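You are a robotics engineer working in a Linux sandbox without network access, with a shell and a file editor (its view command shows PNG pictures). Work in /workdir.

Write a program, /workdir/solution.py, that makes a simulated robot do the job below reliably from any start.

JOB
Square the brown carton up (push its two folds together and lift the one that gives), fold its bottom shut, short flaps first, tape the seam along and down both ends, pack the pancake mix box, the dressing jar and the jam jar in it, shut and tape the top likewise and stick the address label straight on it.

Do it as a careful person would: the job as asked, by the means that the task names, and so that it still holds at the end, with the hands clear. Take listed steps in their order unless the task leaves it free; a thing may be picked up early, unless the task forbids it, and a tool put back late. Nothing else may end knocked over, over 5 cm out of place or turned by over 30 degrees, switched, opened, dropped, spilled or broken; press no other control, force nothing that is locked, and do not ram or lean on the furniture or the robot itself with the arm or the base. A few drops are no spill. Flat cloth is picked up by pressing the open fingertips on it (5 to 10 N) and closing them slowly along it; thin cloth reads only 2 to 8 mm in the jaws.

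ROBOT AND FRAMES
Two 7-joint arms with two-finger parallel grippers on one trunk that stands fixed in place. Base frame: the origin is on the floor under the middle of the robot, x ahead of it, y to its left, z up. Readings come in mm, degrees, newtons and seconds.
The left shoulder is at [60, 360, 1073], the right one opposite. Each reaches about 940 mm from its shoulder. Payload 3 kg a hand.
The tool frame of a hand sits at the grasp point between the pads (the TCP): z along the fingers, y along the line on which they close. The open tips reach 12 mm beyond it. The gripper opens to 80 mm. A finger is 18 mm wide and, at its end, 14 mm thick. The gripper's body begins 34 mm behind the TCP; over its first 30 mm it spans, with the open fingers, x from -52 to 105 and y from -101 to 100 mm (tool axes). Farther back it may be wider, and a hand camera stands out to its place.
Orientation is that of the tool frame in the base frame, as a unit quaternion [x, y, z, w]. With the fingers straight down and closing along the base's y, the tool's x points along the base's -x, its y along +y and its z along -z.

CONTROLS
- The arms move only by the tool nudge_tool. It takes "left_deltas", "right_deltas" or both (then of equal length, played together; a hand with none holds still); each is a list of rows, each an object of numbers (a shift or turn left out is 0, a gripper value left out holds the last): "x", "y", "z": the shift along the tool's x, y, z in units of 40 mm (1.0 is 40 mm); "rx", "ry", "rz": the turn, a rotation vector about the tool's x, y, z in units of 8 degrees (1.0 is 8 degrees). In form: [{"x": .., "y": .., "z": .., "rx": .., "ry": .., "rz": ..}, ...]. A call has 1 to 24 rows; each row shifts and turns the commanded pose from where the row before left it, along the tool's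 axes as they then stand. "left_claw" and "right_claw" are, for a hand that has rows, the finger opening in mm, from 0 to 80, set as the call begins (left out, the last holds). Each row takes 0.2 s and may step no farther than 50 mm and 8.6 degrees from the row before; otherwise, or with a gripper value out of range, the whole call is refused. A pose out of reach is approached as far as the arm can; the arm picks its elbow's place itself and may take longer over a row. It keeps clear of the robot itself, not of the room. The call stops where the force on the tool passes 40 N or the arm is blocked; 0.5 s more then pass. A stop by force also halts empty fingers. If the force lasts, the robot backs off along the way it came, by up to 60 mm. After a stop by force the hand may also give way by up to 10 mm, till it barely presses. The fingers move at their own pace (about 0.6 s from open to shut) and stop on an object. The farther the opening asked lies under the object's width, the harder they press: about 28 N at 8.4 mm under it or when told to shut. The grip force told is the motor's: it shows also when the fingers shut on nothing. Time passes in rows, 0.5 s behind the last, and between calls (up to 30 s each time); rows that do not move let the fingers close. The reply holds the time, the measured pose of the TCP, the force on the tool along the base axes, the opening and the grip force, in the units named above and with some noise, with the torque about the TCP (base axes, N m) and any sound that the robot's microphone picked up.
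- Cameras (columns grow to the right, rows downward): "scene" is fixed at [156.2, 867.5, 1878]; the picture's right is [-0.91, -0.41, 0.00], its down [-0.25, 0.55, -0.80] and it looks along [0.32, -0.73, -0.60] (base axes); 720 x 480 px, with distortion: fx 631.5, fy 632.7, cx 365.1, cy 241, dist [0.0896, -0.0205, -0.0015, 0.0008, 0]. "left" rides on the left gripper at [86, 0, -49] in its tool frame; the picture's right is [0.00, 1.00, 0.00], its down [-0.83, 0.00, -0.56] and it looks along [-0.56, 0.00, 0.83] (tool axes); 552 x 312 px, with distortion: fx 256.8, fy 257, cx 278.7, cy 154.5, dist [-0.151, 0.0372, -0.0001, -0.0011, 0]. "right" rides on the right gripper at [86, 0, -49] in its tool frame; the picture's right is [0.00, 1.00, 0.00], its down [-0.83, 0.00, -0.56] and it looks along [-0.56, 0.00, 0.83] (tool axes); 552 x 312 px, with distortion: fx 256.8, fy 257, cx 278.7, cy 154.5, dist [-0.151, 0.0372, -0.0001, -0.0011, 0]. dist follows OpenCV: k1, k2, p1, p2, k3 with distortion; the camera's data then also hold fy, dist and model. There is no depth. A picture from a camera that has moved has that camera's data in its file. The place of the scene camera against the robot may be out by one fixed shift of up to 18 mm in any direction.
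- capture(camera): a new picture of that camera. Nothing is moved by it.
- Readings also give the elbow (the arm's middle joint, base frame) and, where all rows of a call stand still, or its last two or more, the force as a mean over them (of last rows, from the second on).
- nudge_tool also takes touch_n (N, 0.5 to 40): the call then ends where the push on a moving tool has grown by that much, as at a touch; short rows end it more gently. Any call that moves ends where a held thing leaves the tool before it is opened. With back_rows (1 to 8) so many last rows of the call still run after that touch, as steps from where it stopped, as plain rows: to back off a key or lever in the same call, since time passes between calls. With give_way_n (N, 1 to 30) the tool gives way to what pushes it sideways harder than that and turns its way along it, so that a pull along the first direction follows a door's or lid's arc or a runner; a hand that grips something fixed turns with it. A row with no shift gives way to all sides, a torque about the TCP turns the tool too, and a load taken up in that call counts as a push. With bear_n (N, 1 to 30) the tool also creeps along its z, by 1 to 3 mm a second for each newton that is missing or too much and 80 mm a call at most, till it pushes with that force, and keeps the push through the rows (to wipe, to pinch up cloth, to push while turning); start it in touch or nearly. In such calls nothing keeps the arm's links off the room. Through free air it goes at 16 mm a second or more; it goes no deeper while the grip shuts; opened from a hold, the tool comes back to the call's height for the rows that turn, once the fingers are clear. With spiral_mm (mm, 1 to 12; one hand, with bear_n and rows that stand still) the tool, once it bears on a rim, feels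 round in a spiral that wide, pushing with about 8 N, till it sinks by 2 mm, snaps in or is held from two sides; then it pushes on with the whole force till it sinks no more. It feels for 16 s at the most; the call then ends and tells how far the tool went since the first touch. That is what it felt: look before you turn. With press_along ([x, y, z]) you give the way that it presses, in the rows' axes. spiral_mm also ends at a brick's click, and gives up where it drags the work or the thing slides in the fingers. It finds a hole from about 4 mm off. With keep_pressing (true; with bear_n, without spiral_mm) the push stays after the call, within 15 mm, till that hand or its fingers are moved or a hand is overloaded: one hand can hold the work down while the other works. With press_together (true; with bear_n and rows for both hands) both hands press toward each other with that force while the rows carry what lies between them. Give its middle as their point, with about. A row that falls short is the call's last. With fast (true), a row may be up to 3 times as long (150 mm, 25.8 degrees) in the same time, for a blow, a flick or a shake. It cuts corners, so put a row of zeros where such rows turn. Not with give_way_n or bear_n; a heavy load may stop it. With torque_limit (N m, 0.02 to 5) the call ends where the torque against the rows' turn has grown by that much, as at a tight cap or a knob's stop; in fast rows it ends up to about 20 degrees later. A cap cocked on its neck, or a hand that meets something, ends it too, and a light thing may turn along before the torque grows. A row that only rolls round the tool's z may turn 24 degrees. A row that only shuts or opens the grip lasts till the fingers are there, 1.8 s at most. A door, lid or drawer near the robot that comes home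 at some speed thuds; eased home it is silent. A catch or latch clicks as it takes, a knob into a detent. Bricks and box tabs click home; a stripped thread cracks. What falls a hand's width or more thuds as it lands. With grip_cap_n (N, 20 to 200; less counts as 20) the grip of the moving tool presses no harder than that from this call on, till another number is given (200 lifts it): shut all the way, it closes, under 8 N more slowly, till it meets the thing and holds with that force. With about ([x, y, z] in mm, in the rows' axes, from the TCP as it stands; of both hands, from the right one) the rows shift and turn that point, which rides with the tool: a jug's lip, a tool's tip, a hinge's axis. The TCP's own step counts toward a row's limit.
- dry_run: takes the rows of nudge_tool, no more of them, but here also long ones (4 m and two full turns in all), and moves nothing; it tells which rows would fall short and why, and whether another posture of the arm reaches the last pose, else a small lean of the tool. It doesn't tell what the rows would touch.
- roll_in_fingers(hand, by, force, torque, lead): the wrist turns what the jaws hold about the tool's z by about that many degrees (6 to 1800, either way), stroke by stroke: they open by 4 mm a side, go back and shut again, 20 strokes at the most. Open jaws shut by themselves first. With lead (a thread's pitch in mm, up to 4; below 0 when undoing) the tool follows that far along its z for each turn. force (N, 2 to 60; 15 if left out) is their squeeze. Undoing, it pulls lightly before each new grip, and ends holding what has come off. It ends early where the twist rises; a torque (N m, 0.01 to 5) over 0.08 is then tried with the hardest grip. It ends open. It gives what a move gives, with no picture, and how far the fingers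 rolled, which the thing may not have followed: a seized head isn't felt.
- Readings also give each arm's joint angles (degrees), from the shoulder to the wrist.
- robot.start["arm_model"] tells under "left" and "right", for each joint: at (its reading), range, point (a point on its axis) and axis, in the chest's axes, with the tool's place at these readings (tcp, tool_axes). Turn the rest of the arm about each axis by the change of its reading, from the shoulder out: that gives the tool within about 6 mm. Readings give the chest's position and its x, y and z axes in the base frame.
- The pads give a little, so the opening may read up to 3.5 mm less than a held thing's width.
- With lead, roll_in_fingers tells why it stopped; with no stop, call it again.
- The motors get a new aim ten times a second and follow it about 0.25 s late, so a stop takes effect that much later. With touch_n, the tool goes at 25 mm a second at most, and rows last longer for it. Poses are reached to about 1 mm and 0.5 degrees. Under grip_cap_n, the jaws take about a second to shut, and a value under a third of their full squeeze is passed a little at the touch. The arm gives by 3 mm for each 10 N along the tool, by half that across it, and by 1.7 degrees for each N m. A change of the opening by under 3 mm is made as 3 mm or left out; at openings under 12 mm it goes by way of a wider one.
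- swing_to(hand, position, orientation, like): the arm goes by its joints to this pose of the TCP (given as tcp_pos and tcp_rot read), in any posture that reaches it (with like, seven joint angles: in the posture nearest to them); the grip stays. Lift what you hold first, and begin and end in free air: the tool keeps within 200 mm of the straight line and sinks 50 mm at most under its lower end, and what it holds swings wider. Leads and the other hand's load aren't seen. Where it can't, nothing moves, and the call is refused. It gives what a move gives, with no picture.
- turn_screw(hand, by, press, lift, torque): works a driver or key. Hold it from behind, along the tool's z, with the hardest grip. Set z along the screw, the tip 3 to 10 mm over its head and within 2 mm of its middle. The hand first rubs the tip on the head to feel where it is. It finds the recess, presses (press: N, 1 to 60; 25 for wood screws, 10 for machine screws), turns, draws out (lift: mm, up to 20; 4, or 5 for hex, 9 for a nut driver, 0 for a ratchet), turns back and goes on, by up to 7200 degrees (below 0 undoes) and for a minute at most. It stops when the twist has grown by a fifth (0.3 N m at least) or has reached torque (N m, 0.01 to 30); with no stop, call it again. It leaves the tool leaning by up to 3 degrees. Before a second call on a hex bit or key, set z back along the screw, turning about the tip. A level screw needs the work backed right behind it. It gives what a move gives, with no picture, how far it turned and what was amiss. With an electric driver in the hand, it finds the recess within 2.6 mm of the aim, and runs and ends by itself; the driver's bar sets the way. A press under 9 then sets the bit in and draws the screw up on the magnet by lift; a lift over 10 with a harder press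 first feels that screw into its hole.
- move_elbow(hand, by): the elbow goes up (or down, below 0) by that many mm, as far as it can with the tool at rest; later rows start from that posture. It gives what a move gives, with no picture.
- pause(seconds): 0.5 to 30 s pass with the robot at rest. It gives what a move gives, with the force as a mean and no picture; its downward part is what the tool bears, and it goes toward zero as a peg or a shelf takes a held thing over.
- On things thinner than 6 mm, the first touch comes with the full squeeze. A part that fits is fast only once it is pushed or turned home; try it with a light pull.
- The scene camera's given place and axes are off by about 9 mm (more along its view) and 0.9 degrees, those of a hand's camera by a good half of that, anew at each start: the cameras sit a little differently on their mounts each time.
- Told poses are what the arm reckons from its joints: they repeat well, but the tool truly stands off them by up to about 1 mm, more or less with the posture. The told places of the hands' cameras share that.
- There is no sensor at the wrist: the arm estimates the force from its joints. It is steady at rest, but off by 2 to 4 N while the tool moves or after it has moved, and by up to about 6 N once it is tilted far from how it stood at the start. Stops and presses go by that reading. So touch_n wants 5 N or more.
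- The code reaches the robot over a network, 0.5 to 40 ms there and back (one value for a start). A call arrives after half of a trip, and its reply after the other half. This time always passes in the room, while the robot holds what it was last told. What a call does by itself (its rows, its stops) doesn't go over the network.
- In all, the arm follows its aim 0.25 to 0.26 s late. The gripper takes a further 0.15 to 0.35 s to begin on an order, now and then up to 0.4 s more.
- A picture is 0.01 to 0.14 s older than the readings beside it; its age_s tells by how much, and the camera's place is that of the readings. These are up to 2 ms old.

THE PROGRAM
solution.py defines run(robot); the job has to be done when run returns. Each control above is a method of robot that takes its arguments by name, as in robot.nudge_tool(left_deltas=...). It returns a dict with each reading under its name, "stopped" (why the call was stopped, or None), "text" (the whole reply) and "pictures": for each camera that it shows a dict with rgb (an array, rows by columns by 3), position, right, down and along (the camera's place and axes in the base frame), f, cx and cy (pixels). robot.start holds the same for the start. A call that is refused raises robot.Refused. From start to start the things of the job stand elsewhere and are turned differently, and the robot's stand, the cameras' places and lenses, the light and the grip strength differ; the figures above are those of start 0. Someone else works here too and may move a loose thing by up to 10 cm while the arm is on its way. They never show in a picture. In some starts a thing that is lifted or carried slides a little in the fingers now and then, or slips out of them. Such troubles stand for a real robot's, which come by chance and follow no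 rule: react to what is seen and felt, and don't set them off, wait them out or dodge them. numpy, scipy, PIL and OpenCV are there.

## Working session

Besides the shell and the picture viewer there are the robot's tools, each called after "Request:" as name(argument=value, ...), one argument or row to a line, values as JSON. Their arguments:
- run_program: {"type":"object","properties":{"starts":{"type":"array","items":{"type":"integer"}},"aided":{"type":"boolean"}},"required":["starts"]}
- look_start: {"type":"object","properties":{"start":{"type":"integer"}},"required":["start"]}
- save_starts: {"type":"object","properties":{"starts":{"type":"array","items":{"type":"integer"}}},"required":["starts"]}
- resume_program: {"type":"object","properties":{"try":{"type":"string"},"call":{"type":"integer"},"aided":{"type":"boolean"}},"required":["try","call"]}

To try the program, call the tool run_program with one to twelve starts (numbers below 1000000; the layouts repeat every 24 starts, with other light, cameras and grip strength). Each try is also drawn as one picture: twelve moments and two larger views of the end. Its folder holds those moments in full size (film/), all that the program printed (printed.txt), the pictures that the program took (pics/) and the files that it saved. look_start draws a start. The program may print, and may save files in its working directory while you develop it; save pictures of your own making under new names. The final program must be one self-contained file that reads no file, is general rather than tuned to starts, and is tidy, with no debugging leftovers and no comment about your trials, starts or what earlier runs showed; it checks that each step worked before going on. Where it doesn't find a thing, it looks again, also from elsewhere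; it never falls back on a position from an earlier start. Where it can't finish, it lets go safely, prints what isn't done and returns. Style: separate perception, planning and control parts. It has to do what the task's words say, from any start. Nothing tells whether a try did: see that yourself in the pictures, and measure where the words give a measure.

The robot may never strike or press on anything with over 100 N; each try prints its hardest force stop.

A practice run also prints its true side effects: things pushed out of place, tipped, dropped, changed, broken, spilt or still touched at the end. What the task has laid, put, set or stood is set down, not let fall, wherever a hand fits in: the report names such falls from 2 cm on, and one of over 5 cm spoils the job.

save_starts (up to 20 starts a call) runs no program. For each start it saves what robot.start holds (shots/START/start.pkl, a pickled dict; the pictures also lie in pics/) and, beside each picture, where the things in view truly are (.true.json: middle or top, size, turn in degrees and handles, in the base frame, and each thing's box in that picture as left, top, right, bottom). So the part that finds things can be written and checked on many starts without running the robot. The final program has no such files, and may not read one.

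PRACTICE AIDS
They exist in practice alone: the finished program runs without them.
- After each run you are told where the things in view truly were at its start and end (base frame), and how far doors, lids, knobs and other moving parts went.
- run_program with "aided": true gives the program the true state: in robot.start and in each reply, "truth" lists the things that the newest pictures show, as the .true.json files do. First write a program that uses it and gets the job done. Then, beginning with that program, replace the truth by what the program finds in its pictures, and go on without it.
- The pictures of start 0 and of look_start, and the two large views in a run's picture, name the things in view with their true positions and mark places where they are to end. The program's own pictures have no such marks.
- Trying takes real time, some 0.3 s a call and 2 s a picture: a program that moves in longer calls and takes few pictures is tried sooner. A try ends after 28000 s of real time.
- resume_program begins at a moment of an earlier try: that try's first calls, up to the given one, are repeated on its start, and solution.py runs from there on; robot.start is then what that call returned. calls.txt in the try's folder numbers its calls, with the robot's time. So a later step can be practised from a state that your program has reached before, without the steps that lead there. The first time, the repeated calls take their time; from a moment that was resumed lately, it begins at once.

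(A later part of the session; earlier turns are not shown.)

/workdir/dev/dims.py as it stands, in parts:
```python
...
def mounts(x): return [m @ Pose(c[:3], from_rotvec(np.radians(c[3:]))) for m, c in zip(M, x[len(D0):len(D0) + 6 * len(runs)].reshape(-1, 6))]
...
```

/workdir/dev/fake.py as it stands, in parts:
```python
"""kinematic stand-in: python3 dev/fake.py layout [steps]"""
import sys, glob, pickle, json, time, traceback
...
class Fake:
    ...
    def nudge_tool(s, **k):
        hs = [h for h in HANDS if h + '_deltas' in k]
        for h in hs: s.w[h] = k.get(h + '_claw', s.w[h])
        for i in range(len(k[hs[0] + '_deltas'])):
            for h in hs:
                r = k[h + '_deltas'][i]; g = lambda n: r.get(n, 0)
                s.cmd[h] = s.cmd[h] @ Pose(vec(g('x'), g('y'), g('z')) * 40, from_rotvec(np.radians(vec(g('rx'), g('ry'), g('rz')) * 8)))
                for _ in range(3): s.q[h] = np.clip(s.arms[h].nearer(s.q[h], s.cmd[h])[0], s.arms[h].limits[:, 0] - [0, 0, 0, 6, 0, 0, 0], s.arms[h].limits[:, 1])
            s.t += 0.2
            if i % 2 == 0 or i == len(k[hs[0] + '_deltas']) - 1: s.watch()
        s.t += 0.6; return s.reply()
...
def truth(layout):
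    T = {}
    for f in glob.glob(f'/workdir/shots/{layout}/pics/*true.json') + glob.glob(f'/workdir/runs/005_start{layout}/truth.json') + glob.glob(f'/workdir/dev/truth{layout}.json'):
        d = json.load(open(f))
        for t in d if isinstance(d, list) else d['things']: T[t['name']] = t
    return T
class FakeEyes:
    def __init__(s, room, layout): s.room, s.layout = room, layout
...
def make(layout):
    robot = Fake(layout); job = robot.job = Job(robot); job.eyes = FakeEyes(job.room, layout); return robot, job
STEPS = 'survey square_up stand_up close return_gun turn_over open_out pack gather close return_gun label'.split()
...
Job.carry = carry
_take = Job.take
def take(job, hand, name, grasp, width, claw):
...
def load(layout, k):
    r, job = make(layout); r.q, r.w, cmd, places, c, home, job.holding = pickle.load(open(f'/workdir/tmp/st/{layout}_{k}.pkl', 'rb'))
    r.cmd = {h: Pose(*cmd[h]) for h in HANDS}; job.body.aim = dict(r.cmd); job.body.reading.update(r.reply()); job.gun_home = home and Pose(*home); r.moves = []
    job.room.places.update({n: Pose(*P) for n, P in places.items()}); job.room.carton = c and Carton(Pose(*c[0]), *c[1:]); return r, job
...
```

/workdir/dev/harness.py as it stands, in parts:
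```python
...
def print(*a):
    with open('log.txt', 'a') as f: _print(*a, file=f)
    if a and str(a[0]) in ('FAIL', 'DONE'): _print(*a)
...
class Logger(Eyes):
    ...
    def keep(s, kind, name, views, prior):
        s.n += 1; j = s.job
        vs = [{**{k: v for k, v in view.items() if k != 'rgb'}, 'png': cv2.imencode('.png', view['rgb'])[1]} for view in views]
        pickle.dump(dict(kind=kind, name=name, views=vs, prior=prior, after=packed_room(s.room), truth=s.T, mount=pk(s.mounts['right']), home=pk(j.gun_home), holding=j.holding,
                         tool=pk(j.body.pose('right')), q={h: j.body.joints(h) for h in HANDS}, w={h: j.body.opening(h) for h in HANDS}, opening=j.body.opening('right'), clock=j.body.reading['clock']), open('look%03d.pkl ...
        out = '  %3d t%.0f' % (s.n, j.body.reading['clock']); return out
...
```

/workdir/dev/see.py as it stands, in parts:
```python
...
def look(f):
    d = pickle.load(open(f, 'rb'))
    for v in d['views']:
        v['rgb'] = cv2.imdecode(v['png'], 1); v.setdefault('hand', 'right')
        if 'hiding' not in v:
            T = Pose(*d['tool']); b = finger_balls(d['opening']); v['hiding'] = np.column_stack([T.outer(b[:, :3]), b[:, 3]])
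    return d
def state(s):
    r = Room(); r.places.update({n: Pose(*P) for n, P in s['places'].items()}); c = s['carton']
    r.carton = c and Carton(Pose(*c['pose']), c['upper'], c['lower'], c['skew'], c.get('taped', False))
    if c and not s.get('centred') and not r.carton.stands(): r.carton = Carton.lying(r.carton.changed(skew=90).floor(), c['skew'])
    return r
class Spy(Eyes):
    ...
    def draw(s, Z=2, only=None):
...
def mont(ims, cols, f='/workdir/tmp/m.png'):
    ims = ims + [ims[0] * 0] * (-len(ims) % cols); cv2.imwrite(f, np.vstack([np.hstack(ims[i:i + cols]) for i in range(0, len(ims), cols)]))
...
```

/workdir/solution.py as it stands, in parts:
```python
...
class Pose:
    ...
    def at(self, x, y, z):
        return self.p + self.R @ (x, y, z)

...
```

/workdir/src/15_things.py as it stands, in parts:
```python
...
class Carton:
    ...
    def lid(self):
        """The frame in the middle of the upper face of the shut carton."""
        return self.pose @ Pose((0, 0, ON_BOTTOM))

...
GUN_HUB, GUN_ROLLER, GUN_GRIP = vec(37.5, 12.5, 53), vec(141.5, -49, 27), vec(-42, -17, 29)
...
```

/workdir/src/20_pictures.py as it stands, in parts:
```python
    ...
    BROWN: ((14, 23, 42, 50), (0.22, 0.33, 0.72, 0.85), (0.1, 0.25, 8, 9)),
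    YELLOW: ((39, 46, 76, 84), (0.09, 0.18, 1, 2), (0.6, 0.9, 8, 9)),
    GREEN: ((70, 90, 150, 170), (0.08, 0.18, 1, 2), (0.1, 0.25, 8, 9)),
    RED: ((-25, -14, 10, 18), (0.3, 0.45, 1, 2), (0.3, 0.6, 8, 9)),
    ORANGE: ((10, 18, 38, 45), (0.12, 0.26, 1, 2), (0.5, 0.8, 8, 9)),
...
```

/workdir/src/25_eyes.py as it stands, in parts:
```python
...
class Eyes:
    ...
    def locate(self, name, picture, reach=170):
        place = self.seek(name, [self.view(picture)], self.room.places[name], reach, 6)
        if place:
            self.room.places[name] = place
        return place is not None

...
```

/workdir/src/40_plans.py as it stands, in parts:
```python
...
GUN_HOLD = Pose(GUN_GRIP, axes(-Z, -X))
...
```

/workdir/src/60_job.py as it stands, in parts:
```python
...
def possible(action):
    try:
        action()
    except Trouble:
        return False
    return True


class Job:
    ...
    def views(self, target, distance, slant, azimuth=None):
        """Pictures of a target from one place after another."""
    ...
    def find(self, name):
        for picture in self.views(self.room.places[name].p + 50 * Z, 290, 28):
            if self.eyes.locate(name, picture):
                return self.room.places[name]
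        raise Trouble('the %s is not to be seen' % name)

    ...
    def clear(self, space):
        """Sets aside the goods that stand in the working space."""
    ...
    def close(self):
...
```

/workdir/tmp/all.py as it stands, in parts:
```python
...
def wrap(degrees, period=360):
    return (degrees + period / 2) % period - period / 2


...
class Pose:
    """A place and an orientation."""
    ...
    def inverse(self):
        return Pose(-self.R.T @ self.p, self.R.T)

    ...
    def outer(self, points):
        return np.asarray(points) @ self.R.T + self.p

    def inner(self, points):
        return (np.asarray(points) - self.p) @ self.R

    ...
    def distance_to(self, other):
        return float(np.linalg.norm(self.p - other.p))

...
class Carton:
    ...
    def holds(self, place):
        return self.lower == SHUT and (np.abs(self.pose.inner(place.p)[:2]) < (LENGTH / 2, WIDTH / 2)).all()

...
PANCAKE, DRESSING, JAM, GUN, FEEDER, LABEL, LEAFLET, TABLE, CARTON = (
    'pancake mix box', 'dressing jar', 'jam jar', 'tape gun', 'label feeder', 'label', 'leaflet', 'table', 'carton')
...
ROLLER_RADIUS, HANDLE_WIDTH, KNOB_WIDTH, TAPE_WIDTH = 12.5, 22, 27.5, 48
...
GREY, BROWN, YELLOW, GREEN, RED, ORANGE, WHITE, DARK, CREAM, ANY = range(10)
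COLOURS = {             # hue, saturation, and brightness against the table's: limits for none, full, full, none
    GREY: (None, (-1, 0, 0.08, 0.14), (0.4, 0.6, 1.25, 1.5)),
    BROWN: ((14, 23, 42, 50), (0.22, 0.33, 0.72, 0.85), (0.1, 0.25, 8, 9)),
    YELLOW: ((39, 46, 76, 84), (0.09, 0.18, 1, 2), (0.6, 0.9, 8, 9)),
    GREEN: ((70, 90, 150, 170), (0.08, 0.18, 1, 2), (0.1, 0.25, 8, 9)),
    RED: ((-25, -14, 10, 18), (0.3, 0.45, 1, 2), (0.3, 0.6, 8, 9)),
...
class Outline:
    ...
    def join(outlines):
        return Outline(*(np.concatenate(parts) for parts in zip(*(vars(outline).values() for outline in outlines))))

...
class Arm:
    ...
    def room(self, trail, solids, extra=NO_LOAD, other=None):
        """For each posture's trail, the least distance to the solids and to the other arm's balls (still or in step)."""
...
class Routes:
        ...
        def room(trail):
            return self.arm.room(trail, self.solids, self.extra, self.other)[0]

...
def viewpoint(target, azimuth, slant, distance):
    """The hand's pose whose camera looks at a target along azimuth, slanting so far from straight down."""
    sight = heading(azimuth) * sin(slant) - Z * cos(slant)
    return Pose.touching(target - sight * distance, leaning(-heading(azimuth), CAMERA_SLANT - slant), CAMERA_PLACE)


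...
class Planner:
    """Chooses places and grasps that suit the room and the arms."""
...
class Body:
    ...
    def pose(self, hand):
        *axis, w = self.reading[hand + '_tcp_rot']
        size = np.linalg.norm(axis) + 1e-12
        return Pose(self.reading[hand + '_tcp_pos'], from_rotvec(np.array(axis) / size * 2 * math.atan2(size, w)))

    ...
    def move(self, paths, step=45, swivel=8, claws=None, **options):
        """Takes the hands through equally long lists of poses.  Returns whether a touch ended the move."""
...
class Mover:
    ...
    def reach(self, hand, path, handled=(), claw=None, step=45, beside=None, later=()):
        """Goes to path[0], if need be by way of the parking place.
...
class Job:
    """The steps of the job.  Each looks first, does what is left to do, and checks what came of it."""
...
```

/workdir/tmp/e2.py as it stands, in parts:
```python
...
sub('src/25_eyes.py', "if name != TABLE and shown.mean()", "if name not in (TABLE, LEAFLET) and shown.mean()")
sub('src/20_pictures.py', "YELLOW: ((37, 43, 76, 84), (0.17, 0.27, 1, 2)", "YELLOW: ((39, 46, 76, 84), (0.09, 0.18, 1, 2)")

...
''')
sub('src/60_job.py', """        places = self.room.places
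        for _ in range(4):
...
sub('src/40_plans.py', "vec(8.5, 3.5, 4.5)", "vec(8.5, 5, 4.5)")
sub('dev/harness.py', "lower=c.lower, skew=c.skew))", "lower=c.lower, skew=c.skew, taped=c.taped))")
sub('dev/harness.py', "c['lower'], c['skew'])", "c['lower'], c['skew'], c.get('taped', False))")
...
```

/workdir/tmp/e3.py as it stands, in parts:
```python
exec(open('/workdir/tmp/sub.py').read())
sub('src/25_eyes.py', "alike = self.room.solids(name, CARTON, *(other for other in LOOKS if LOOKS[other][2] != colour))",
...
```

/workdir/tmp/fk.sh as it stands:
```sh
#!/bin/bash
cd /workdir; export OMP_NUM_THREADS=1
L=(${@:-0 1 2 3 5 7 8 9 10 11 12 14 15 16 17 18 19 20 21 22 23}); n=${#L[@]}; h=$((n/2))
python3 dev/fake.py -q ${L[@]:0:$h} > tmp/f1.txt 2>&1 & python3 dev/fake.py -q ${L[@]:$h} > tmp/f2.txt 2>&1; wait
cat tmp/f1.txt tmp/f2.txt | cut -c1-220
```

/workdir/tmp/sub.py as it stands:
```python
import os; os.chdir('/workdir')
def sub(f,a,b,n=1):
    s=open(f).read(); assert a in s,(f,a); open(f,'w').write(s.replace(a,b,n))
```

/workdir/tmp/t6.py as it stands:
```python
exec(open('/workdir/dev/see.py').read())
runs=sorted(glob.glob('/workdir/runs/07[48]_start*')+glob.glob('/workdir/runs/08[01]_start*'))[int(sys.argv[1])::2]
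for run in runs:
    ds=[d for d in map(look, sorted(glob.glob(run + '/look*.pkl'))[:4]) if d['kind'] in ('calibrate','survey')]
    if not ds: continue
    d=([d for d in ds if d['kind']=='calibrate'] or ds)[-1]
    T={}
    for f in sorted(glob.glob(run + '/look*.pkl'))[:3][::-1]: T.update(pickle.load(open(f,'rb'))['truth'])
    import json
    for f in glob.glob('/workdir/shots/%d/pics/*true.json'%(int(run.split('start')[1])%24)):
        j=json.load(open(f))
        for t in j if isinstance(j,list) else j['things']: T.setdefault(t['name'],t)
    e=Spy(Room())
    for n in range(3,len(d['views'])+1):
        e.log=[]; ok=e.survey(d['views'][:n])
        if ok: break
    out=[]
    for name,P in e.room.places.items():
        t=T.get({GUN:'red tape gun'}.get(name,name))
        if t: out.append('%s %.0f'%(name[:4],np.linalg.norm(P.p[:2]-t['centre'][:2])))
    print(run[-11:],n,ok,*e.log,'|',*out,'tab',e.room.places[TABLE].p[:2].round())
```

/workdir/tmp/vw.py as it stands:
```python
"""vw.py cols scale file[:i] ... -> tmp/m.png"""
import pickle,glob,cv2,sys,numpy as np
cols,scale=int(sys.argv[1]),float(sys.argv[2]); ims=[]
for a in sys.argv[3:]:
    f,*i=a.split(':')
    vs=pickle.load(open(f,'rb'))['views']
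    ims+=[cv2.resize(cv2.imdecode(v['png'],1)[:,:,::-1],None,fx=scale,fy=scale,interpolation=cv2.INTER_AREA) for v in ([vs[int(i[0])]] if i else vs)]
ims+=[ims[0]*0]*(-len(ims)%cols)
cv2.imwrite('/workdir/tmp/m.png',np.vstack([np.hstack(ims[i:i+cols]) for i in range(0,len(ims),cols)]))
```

```bash
cd /workdir && cat > tmp/t9.py <<'E'
exec(open('/workdir/dev/see.py').read())
ims=[]
for f in ('078_start1/look046','078_start7/look045','078_start2/look037','078_start10/look054','078_start20/look042','078_start15/look055'):
  for Yl in (((37, 43, 76, 84), (0.17, 0.27, 1, 2), (0.6, 0.9, 8, 9)),((37, 43, 76, 84), (0.09, 0.18, 1, 2), (0.6, 0.9, 8, 9)),COLOURS[YELLOW])[::1]:
    old=COLOURS[YELLOW]; COLOURS[YELLOW]=Yl
    d=look('/workdir/runs/'+f+'.pkl'); e=Spy(state(d['prior'])); e.mounts['right']=Pose(*d['mount']); e.log=[]
    ok=e.locate(PANCAKE,d['views'][0]); t=d['truth'][PANCAKE]; print(f,ok,e.log,e.room.places[PANCAKE].p[:2]-t['centre'][:2]); COLOURS[YELLOW]=old
  ims+=e.draw(1.6)
mont(ims,2)
E
python3 tmp/t9.py
```

```text
078_start1/look046 True ['panc 36/36'] [0.7 1.7]
078_start1/look046 True ['panc 36/36'] [0.7 1.7]
078_start1/look046 True ['panc 20/36'] [-5.3 -4.4]
078_start7/look045 False ['panc 10/28'] [-0.3 -0.1]
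078_start7/look045 False ['panc 13/36'] [-0.3 -0.1]
078_start7/look045 False ['panc 13/36'] [-0.3 -0.1]
078_start2/look037 True ['panc 36/36'] [0.1 0.1]
078_start2/look037 True ['panc 36/36'] [0.1 0.1]
078_start2/look037 True ['panc 24/36'] [-0.1  0.1]
078_start10/look054 True ['panc 36/36'] [-0.1 -0.1]
078_start10/look054 True ['panc 36/36'] [-0.1 -0.1]
078_start10/look054 True ['panc 22/36'] [-0.1 -0.1]
078_start20/look042 False ['panc 13/36'] [0.6 0. ]
078_start20/look042 True ['panc 23/36'] [-1.8  2. ]
078_start20/look042 True ['panc 23/36'] [-1.8  2. ]
078_start15/look055 True ['panc 21/36'] [-0.6 -1.1]
078_start15/look055 True ['panc 24/36'] [-0.6 -1. ]
078_start15/look055 True ['panc 21/36'] [ 0.1 -3.3]
```

View /workdir/tmp/m.png

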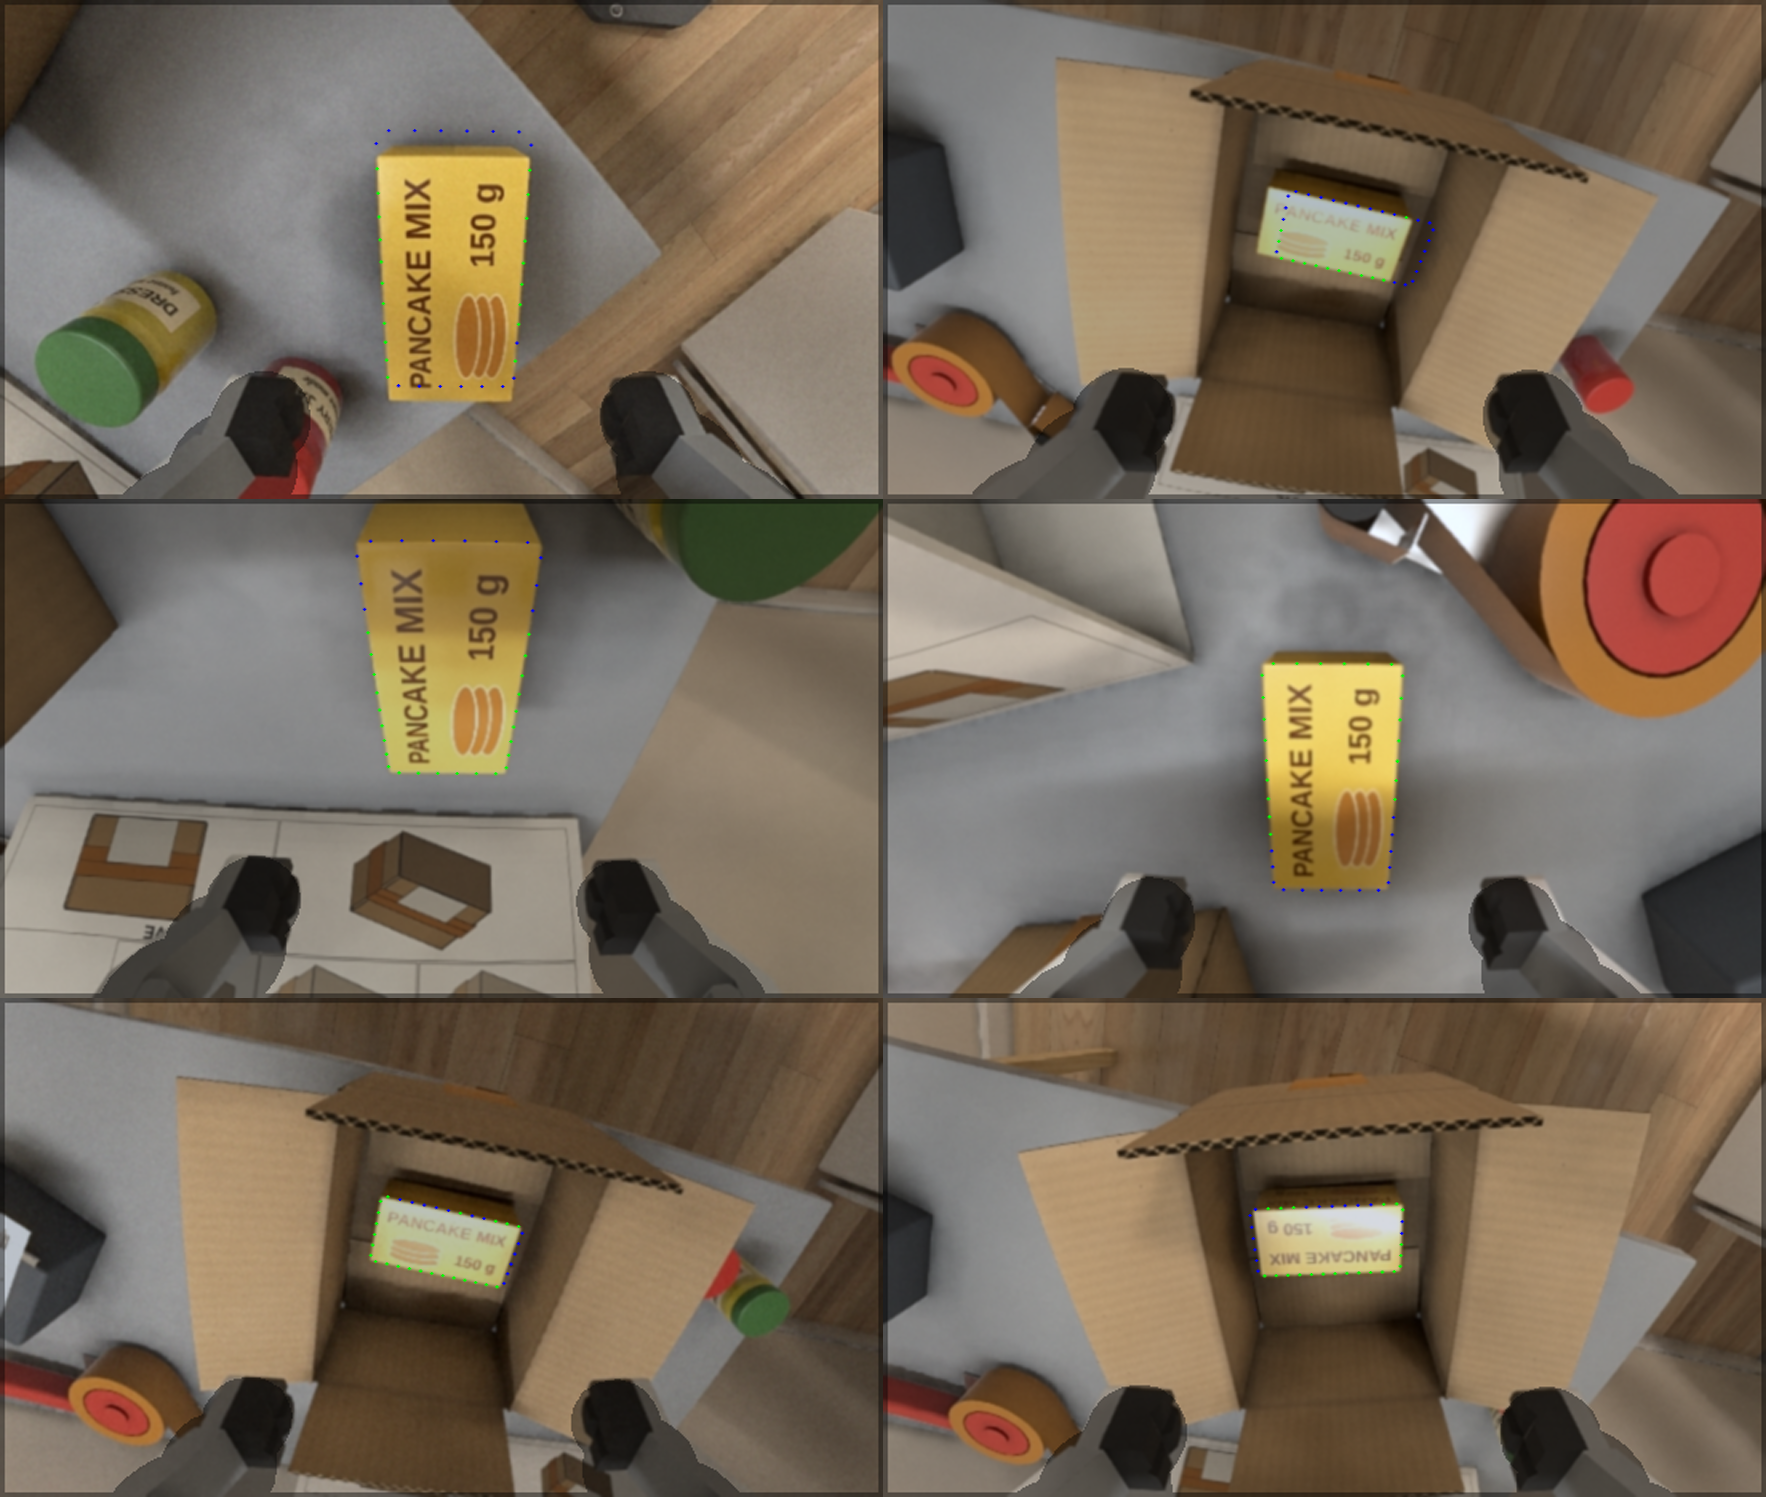

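```bash
cd /workdir && cat > tmp/e4.py <<'E'
exec(open('/workdir/tmp/sub.py').read())
sub('src/20_pictures.py', "YELLOW: ((39, 46, 76, 84), (0.09, 0.18, 1, 2)", "YELLOW: ((36, 42, 95, 110), (0.07, 0.16, 1, 2)")
sub('src/20_pictures.py', "RED: ((-25, -14, 10, 18), (0.3, 0.45, 1, 2)", "RED: ((-25, -14, 10, 18), (0.16, 0.3, 1, 2)")
E
python3 tmp/e4.py
cat > tmp/rl.py <<'E'
"""replay locate looks: rl.py half glob..."""
exec(open('/workdir/dev/see.py').read())
n=0; shares={}
for run in sorted(r for g in sys.argv[2:] for r in glob.glob('/workdir/runs/'+g))[int(sys.argv[1])::2]:
    for f in sorted(glob.glob(run+'/look*.pkl')):
        d=pickle.load(open(f,'rb'))
        if d['kind']!='locate': continue
        d=look(f); name=d['name']; e=Spy(state(d['prior'])); e.mounts['right']=Pose(*d['mount']); e.log=[]
        ok=e.locate(name,d['views'][0]); t=d['truth'].get({GUN:'red tape gun'}.get(name,name)); n+=1
        off=e.room.places[name].p[:2]-t['centre'][:2] if t else np.zeros(2)
        if not ok or np.linalg.norm(off)>4.5: print(run[-11:],f[-7:-4],d['views'][0]['hand'][0],'' if ok else 'MISS',*e.log,off)
print(n,'looks')
E
export OMP_NUM_THREADS=1; time (python3 tmp/rl.py 0 '078*' '08[01]*' > tmp/a.txt 2>&1 & python3 tmp/rl.py 1 '078*' '08[01]*' > tmp/b.txt 2>&1; wait); cat tmp/a.txt tmp/b.txt; python3 tmp/t6.py 0 > tmp/a.txt & python3 tmp/t6.py 1 > tmp/b.txt; wait; cat tmp/a.txt tmp/b.txt | sed 's/leaf.*cart [0-9\/]* //'
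```

```text
/078_start0 056 r MISS jam  0/13 [0.  0.2]
078_start10 063 r MISS jam  2/15 [ 0.7 -0.2]
078_start15 063 r MISS jam  0/13 [-0.8 -0.2]
078_start15 064 r MISS [-0.8 -0.2]
078_start15 065 r MISS jam  0/11 [-0.8 -0.2]
078_start15 066 r MISS [-0.8 -0.2]
078_start15 067 r MISS [-0.8 -0.2]
078_start15 068 r MISS [-0.8 -0.2]
078_start15 069 r MISS [-0.8 -0.2]
/078_start2 054 r MISS jam  1/12 [-1.4 -1.8]
/078_start7 054 r MISS jam  2/11 [-2.  -0.1]
260 looks
/078_start1 058 r MISS jam  2/14 [0.5 2. ]
078_start20 054 r MISS jam  1/14 [-1.2  0.6]
/078_start9 003 l  jam  18/18 [-5.6  2.6]
/080_start5 002 r  tape 66/96 [ 3.5 -4.9]
118 looks
Still running in the background as job /tmp/bash_jobs.1000/4747f2cde5fb (pid 13005).
real	8m59.658s
user	11m32.749s
sys	0m46.526s
```

```bash
cd /workdir && tail -23 /tmp/bash_jobs.1000/4747f2cde5fb/stdout | cut -c1-120; python3 tmp/vw.py 3 1.1 runs/078_start15/look0{63,64,65,66,67,68,69,70}.pkl runs/078_start0/look056.pkl
```

```text
/074_start0 3 True | leaf 2 labe 2 panc 1 dres 3 jam  3 tab [ 784. -332.]
074_start15 3 True | leaf 10 labe 6 tape 12 panc 10 dres 9 jam  12 tab [ 792. -344.]
074_start20 3 True | leaf 23 labe 6 panc 8 dres 9 jam  10 tab [ 792. -332.]
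/074_start3 3 True | leaf 1 labe 6 panc 0 dres 4 jam  4 tab [ 792. -344.]
/078_start0 3 True | leaf 2 labe 1 panc 1 dres 2 jam  2 tab [ 784. -332.]
078_start10 3 True | leaf 3 tape 6 panc 3 dres 3 jam  2 tab [ 792. -332.]
078_start15 3 True | leaf 10 labe 6 tape 13 panc 10 dres 8 jam  13 tab [ 792. -344.]
/078_start2 3 True | leaf 3 labe 5 panc 4 dres 5 jam  3 tab [ 780. -332.]
/078_start3 3 True | leaf 1 labe 6 panc 1 dres 4 jam  3 tab [ 792. -344.]
/078_start7 3 True | leaf 4 labe 5 panc 5 dres 2 jam  4 tab [ 792. -332.]
/081_start4 3 True | labe 11 tape 11 panc 5 dres 5 jam  4 tab [ 802. -159.]
074_start11 3 True | leaf 2 panc 7 dres 1 jam  2 tab [ 792. -332.]
074_start18 3 True | leaf 4 labe 3 panc 3 dres 1 jam  1 tab [ 792. -332.]
074_start22 3 True | leaf 5 panc 6 dres 3 jam  3 tab [ 792. -332.]
/074_start7 3 True | leaf 4 labe 5 panc 5 dres 2 jam  4 tab [ 792. -332.]
/078_start1 3 True | leaf 6 labe 6 panc 4 dres 7 jam  6 tab [ 780. -332.]
078_start12 3 True | labe 13 panc 15 dres 27 jam  20 tab [ 792. -344.]
078_start18 3 True | leaf 4 labe 3 panc 4 dres 1 jam  2 tab [ 792. -332.]
078_start20 3 True | leaf 11 labe 6 panc 9 dres 9 jam  9 tab [ 792. -332.]
/078_start5 3 True | leaf 4 labe 4 panc 4 dres 4 jam  7 tab [ 780. -332.]
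/078_start9 3 True | leaf 9 labe 7 panc 8 dres 10 jam  10 tab [ 780. -332.]
081_start13 3 True | leaf 10 labe 5 tape 10 panc 3 dres 4 jam  4 tab [ 805. -184.]
/081_start6 3 True | leaf 6 panc 6 dres 7 jam  7 tab [ 802. -159.]
```

View /workdir/tmp/m.png

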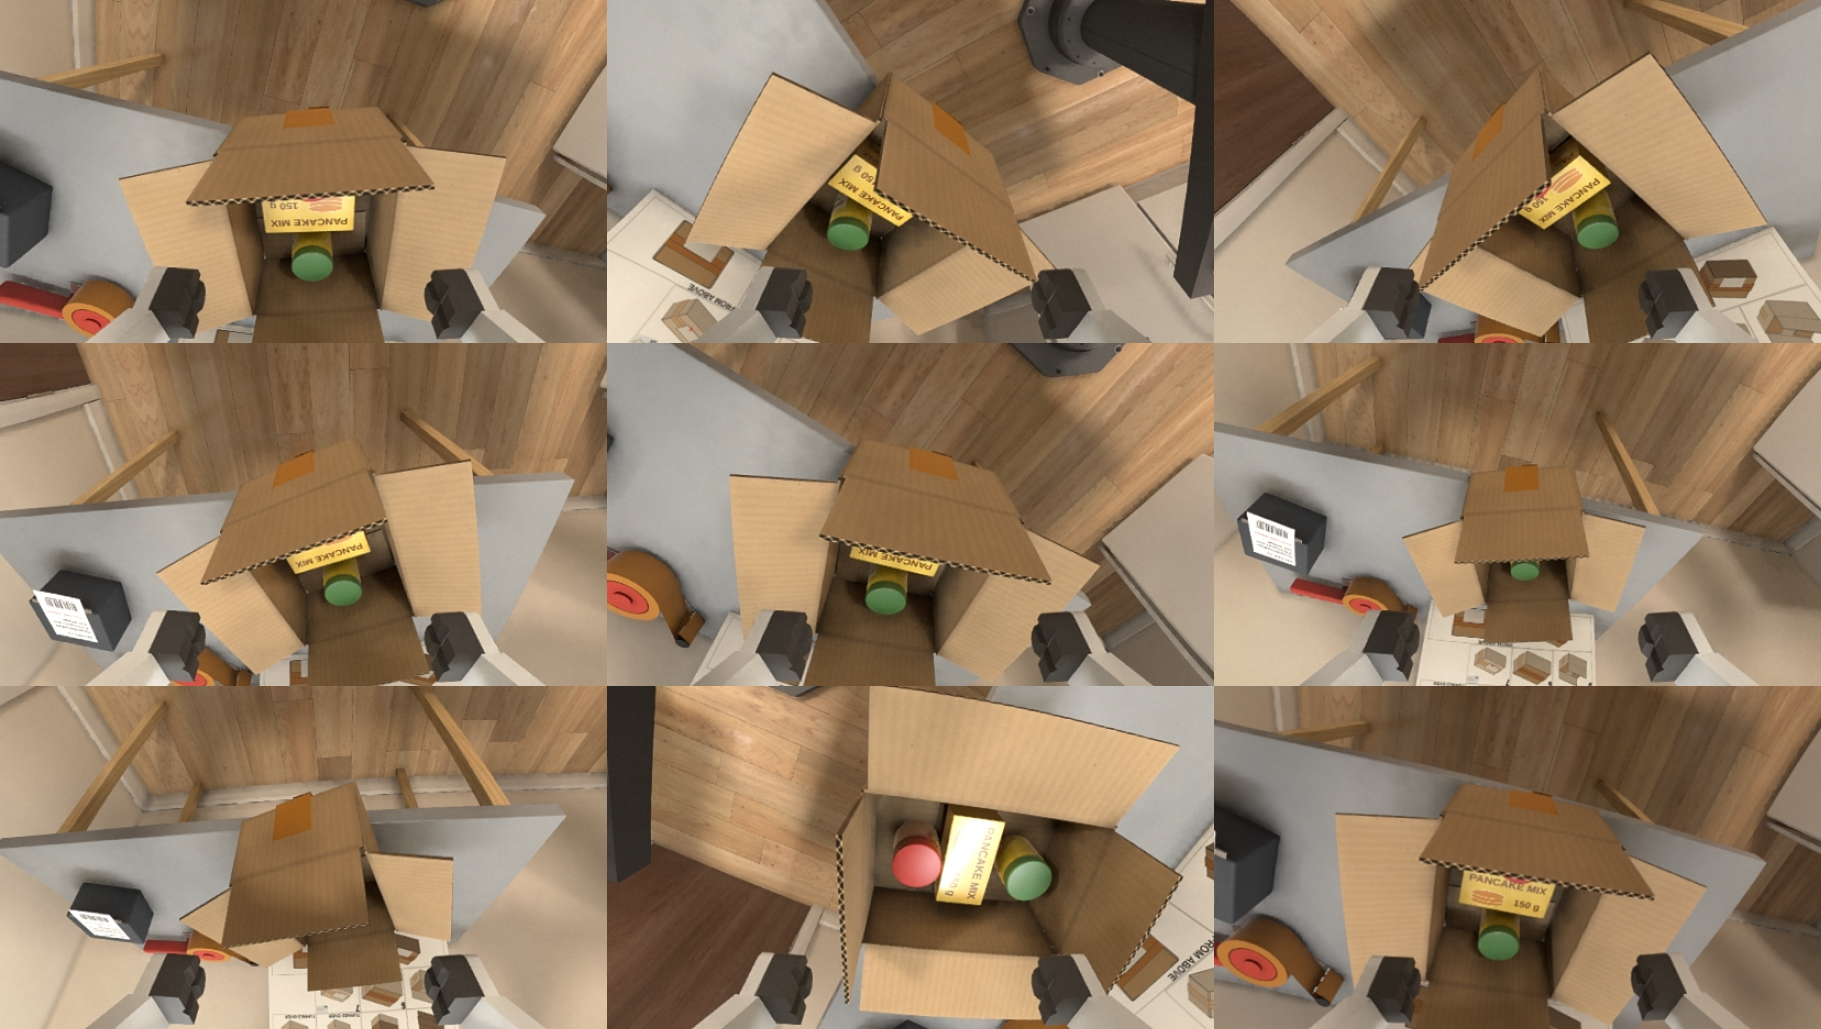

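```bash
cd /workdir && cat > tmp/e5.py <<'E'
exec(open('/workdir/tmp/sub.py').read())
sub('src/60_job.py', """        for picture in self.views(self.room.places[name].p + 50 * Z, 290, 28):
""", """        place = self.room.places[name]
        for picture in self.views(place.p + 50 * Z, 290, 8 if self.room.carton.holds(place) else 28):
""")
open('dev/harness.py','a').write('''
def ends(job):
    c = job.room.carton; lid = c.lid()
    for az, sl, x in ((lid.yaw + 10, 55, -108), (lid.yaw + 165, 38, 108)):
        for a, s in ((0, 0), (-25, 0), (25, -8), (-50, -8)):
            if possible(lambda: job.mover.reach('right', [viewpoint(lid.at(x, 0, -45), az + a, sl + s, 230)], claw=80)):
                print(job.eyes.keep('end', 'near' if x < 0 else 'far', [job.picture()], None), 'end', x); break
def watch_tape(job):
    b = job.body; move, roll, close = b.move, job.roll_tape, job.close; state = dict(on=False)
    def moved(paths, **k):
        b.ROWS = 2 if state['on'] and 'right' in paths and k.get('step') == 3 else 24
        try: return move(paths, **k)
        finally: b.ROWS = 24
    ask = b.ask; marks = []
    def asked(control, **k):
        n = len(b.sounds); rep = ask(control, **k)
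        if state['on'] and b.sounds[n:]:
            r = job.room.carton.lid().inner((b.pose('right') @ GUN_HOLD.inverse()).outer(GUN_ROLLER)); marks.append('%s(%.0f,%.0f)' % (''.join(w[0] for w in b.sounds[n:]), r[0], r[2]))
        return rep
    def rolled(*a):
        state['on'] = True; marks.clear()
        try: return roll(*a)
        finally: state['on'] = False; print('  NOTE marks', *marks)
    def closed():
        close(); ends(job)
    closed.__name__ = 'close'
    b.move, b.ask, job.roll_tape, job.close = moved, asked, rolled, closed
''')
E
python3 tmp/e5.py; timeout 570 tmp/fk.sh 0 1 2 3 5 7 8 9 10 11 12 14 | grep -v "^   q"
```

```text
0:3 close TROUBLE the tape gun does not come within reach [('close', 2208), ('stage_gun', 2302)]
0 end 322 177 d p
1:3 close TROUBLE the tape gun does not come within reach [('close', 2208), ('stage_gun', 2302)]
1 end 332 182 p j
2:0 survey    t  25 n 16 cpu  2 swings 0 gap 155 (27, 4) (5, 4) (416, 'table') (123, 'leafl') 
2:3 close TROUBLE the tape gun does not come within reach [('close', 2208), ('stage_gun', 2302)]
2 end 350 195 d j
3:3 close TROUBLE the tape gun does not come within reach [('close', 2208), ('stage_gun', 2302)]
3 end 347 195 p d
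5:3 close TROUBLE the tape gun does not come within reach [('close', 2208), ('stage_gun', 2302)]
5 end 339 191 p d
7:3 close TROUBLE the tape gun does not come within reach [('close', 2208), ('stage_gun', 2302)]
7 end 347 191 p d
8:3 close TROUBLE the tape gun does not come within reach [('close', 2208), ('stage_gun', 2302)]
8 end 335 178 p
9:3 close TROUBLE the tape gun does not come within reach [('close', 2208), ('stage_gun', 2302)]
9 end 357 192 j p
10:1 square_up t 147 n 80 cpu  8 swings 2 gap  69 (8, 7) (12, 2) (-1, 'table') (19, 'label') 
10:3 close TROUBLE the tape gun does not come within reach [('close', 2208), ('stage_gun', 2302)]
10 end 347 191 p d
11:3 close TROUBLE the tape gun does not come within reach [('close', 2208), ('stage_gun', 2302)]
11 end 307 161
12:3 close TROUBLE the tape gun does not come within reach [('close', 2208), ('stage_gun', 2302)]
12 end 346 194 j p
14:3 close TROUBLE the tape gun does not come within reach [('close', 2208), ('stage_gun', 2302)]
14 end 308 161
```

```bash
cd /workdir && python3 - <<'E'
exec(open('/workdir/tmp/sub.py').read())
sub('dev/fake.py', "for h in hs: s.w[h] = k.get(h + '_claw', s.w[h])", "for h in hs: s.w[h] = k.get(h + '_claw', s.w[h]); s.w[h] += 9 * (s.w[h] == KNOB_WIDTH - 9)")
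sub('dev/fake.py', "_take = Job.take", """_drag = Planner.gun_dragging
def drag(s, way):
    t = time.time(); path, pinched = _drag(s, way); lean = math.degrees(math.acos(-path[2].z[2]))
    s.job.body.robot.moves.append('G%s%d/%d(%.0f,%.0f,l%.0f,%.0fs)' % ('' if pinched else 'F', len(path) - 3, len(way), way[0].distance_to(way[-1]), wrap(way[-1].yaw - way[0].yaw), lean, time.time() - t)); return path, pinched
Planner.gun_dragging = drag
_take = Job.take""")
sub('dev/fake.py', "job.eyes = FakeEyes(job.room, layout); return", "job.eyes = FakeEyes(job.room, layout); job.planner.job = job; return")
sub('dev/fake.py', "    return T\nclass", """    for f in sorted(glob.glob(f'/workdir/runs/0[78]*_start{layout}/look00[12].pkl')):
        for k, t in pickle.load(open(f, 'rb'))['truth'].items():
            if k == 'red tape gun': T.setdefault(k, t)
    return T
class""")
E
timeout 575 tmp/fk.sh 0:3:11 1:3:11 2:3:11 3:3:11 5:3:11 7:3:11 8:3:11 9:3:11 10:3:11 11:3:11 12:3:11 14:3:11 | grep -v "^   q"
```

```text
0:3 close     t 277 n117 cpu 12 swings 0 gap   6 (21, 4) (9, 4) (117, 'jam j') (3, 'tape ') 
0:4 return_gun t 310 n134 cpu  3 swings 0 gap 310 (28, 4) (7, 4) (399, 'panca') (23, 'label') 
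0:5 turn_over t 387 n163 cpu  8 swings 2 gap 165 (28, 4) (9, 4) (11, 'table') (23, 'table') 
0:9 close     t 838 n370 cpu  8 swings 1 gap   6 (17, 6) (8, 4) (63, 'table') (3, 'tape ') 
0:10 return_gun t 870 n387 cpu  2 swings 0 gap 293 (28, 4) (9, 4) (416, 'table') (23, 'label') 
0:11 label     t 958 n437 cpu  3 swings 1 gap 293 (28, 4) (9, 4) (416, 'table') (33, 'label') 
0 end 958 437 G9/9(181,10,l22,0s) G9/9(181,-10,l22,0s) p* d* j* G9/9(181,10,l22,0s) G9/9(181,-10,l22,0s)
1:3 close     t 278 n117 cpu  8 swings 0 gap   6 (27, 4) (4, 4) (90, 'dress') (3, 'tape ') 
1 end 964 440 G9/9(119,20,l22,0s) G9/9(119,-20,l22,0s) p* d* j* G9/9(119,20,l22,0s) G9/9(119,-20,l22,0s)
2:7 pack      t 571 n262 cpu 17 swings 1 gap  49 (29, 4) (6, 4) (376, 'jam j') (4, 'dress') 
2 end 1004 458 G9/9(197,0,l32,0s) G9/9(197,0,l32,0s) p p* d* j* G9/9(197,0,l32,0s) G9/9(197,0,l32,0s)
3:4 return_gun t 316 n137 cpu  5 swings 0 gap 310 (27, 4) (6, 4) (399, 'panca') (14, 'label') 
3:6 open_out  t 531 n238 cpu 14 swings 4 gap  47 (0, 4) (10, 7) (22, 'dress') (5, 'jam j') 
3:7 pack      t 647 n302 cpu  7 swings 1 gap  41 (28, 4) (6, 4) (384, 'panca') (4, 'dress') 
3 end 1111 518 G9/9(197,0,l32,0s) G9/9(197,0,l32,0s) j p d p* d* j* G8/9(197,0,l32,0s) G9/9(49,10,l22,0s) G9/9(222,-10,l41,0s)
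5:7 pack      t 628 n293 cpu 12 swings 0 gap  56 (28, 4) (6, 4) (396, 'panca') (4, 'dress') 
5:9 close     t 972 n445 cpu 14 swings 4 gap   6 (16, 6) (9, 4) (63, 'table') (3, 'tape ') 
5 end 1119 528 G8/9(212,0,l49,0s) G9/9(38,0,l22,0s) G8/9(220,0,l41,0s) G9/9(29,0,l49,0s) j p* d* j* G7/9(212,0,l49,0s) G9/9(61,0,l22,0s) G8/9(211,0,l32,0s) G9/9(32,0,l49,0s)
7 end 992 457 G9/9(178,0,l32,0s) G9/9(178,0,l32,0s) j p* d* j* G9/9(178,0,l32,0s) G9/9(178,0,l32,0s)
8:3 close     t 277 n119 cpu 12 swings 1 gap   6 (21, 4) (8, 4) (94, 'dress') (3, 'tape ') 
8 end 992 455 G9/9(178,0,l32,0s) G9/9(178,0,l32,0s) j p* d* j* G9/9(178,0,l32,0s) G9/9(178,0,l32,0s)
9:6 open_out  t 476 n212 cpu  9 swings 1 gap  47 (27, 4) (4, 4) (22, 'dress') (16, 'dress') 
9 end 1011 470 G9/9(178,0,l32,0s) G9/9(178,0,l32,0s) d j p* d* j* G9/9(178,0,l32,0s) G9/9(178,0,l32,0s)
10:3 close     t 277 n119 cpu 14 swings 1 gap   6 (20, 4) (8, 4) (98, 'jam j') (3, 'tape ') 
10:6 open_out  t 445 n191 cpu  5 swings 0 gap  47 (27, 4) (9, 4) (29, 'dress') (14, 'jam j') 
10 end 1007 453 G9/9(156,0,l32,0s) G9/9(156,0,l32,0s) d p* d* j* G9/9(156,0,l32,0s) G9/9(156,0,l32,0s)
11:7 pack      t 560 n260 cpu  9 swings 1 gap  54 (28, 4) (6, 4) (388, 'panca') (4, 'dress') 
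11 end 988 456 G9/9(178,0,l32,0s) G9/9(178,0,l32,0s) d p* d* j* G9/9(178,0,l32,0s) G9/9(178,0,l32,0s)
12:6 open_out  t 447 n197 cpu  2 swings 1 gap  47 (27, 4) (8, 4) (44, 'jam j') (20, 'dress') 
12:7 pack      t 560 n259 cpu 17 swings 0 gap  42 (27, 4) (6, 4) (376, 'jam j') (4, 'dress') 
12:9 close     t 865 n387 cpu 10 swings 0 gap   6 (25, 2) (3, 7) (63, 'table') (3, 'tape ') 
12 end 987 454 G9/9(167,0,l41,0s) G9/9(167,0,l41,0s) d p* d* j* G9/9(167,0,l41,0s) G9/9(167,0,l32,0s)
14:3 close     t 277 n119 cpu 13 swings 1 gap   6 (20, 4) (8, 4) (115, 'panca') (3, 'tape ') 
14 end 991 449 G9/9(178,0,l32,0s) G9/9(178,0,l32,0s) d p* d* j* G9/9(178,0,l32,0s) G9/9(178,0,l32,0s)
```

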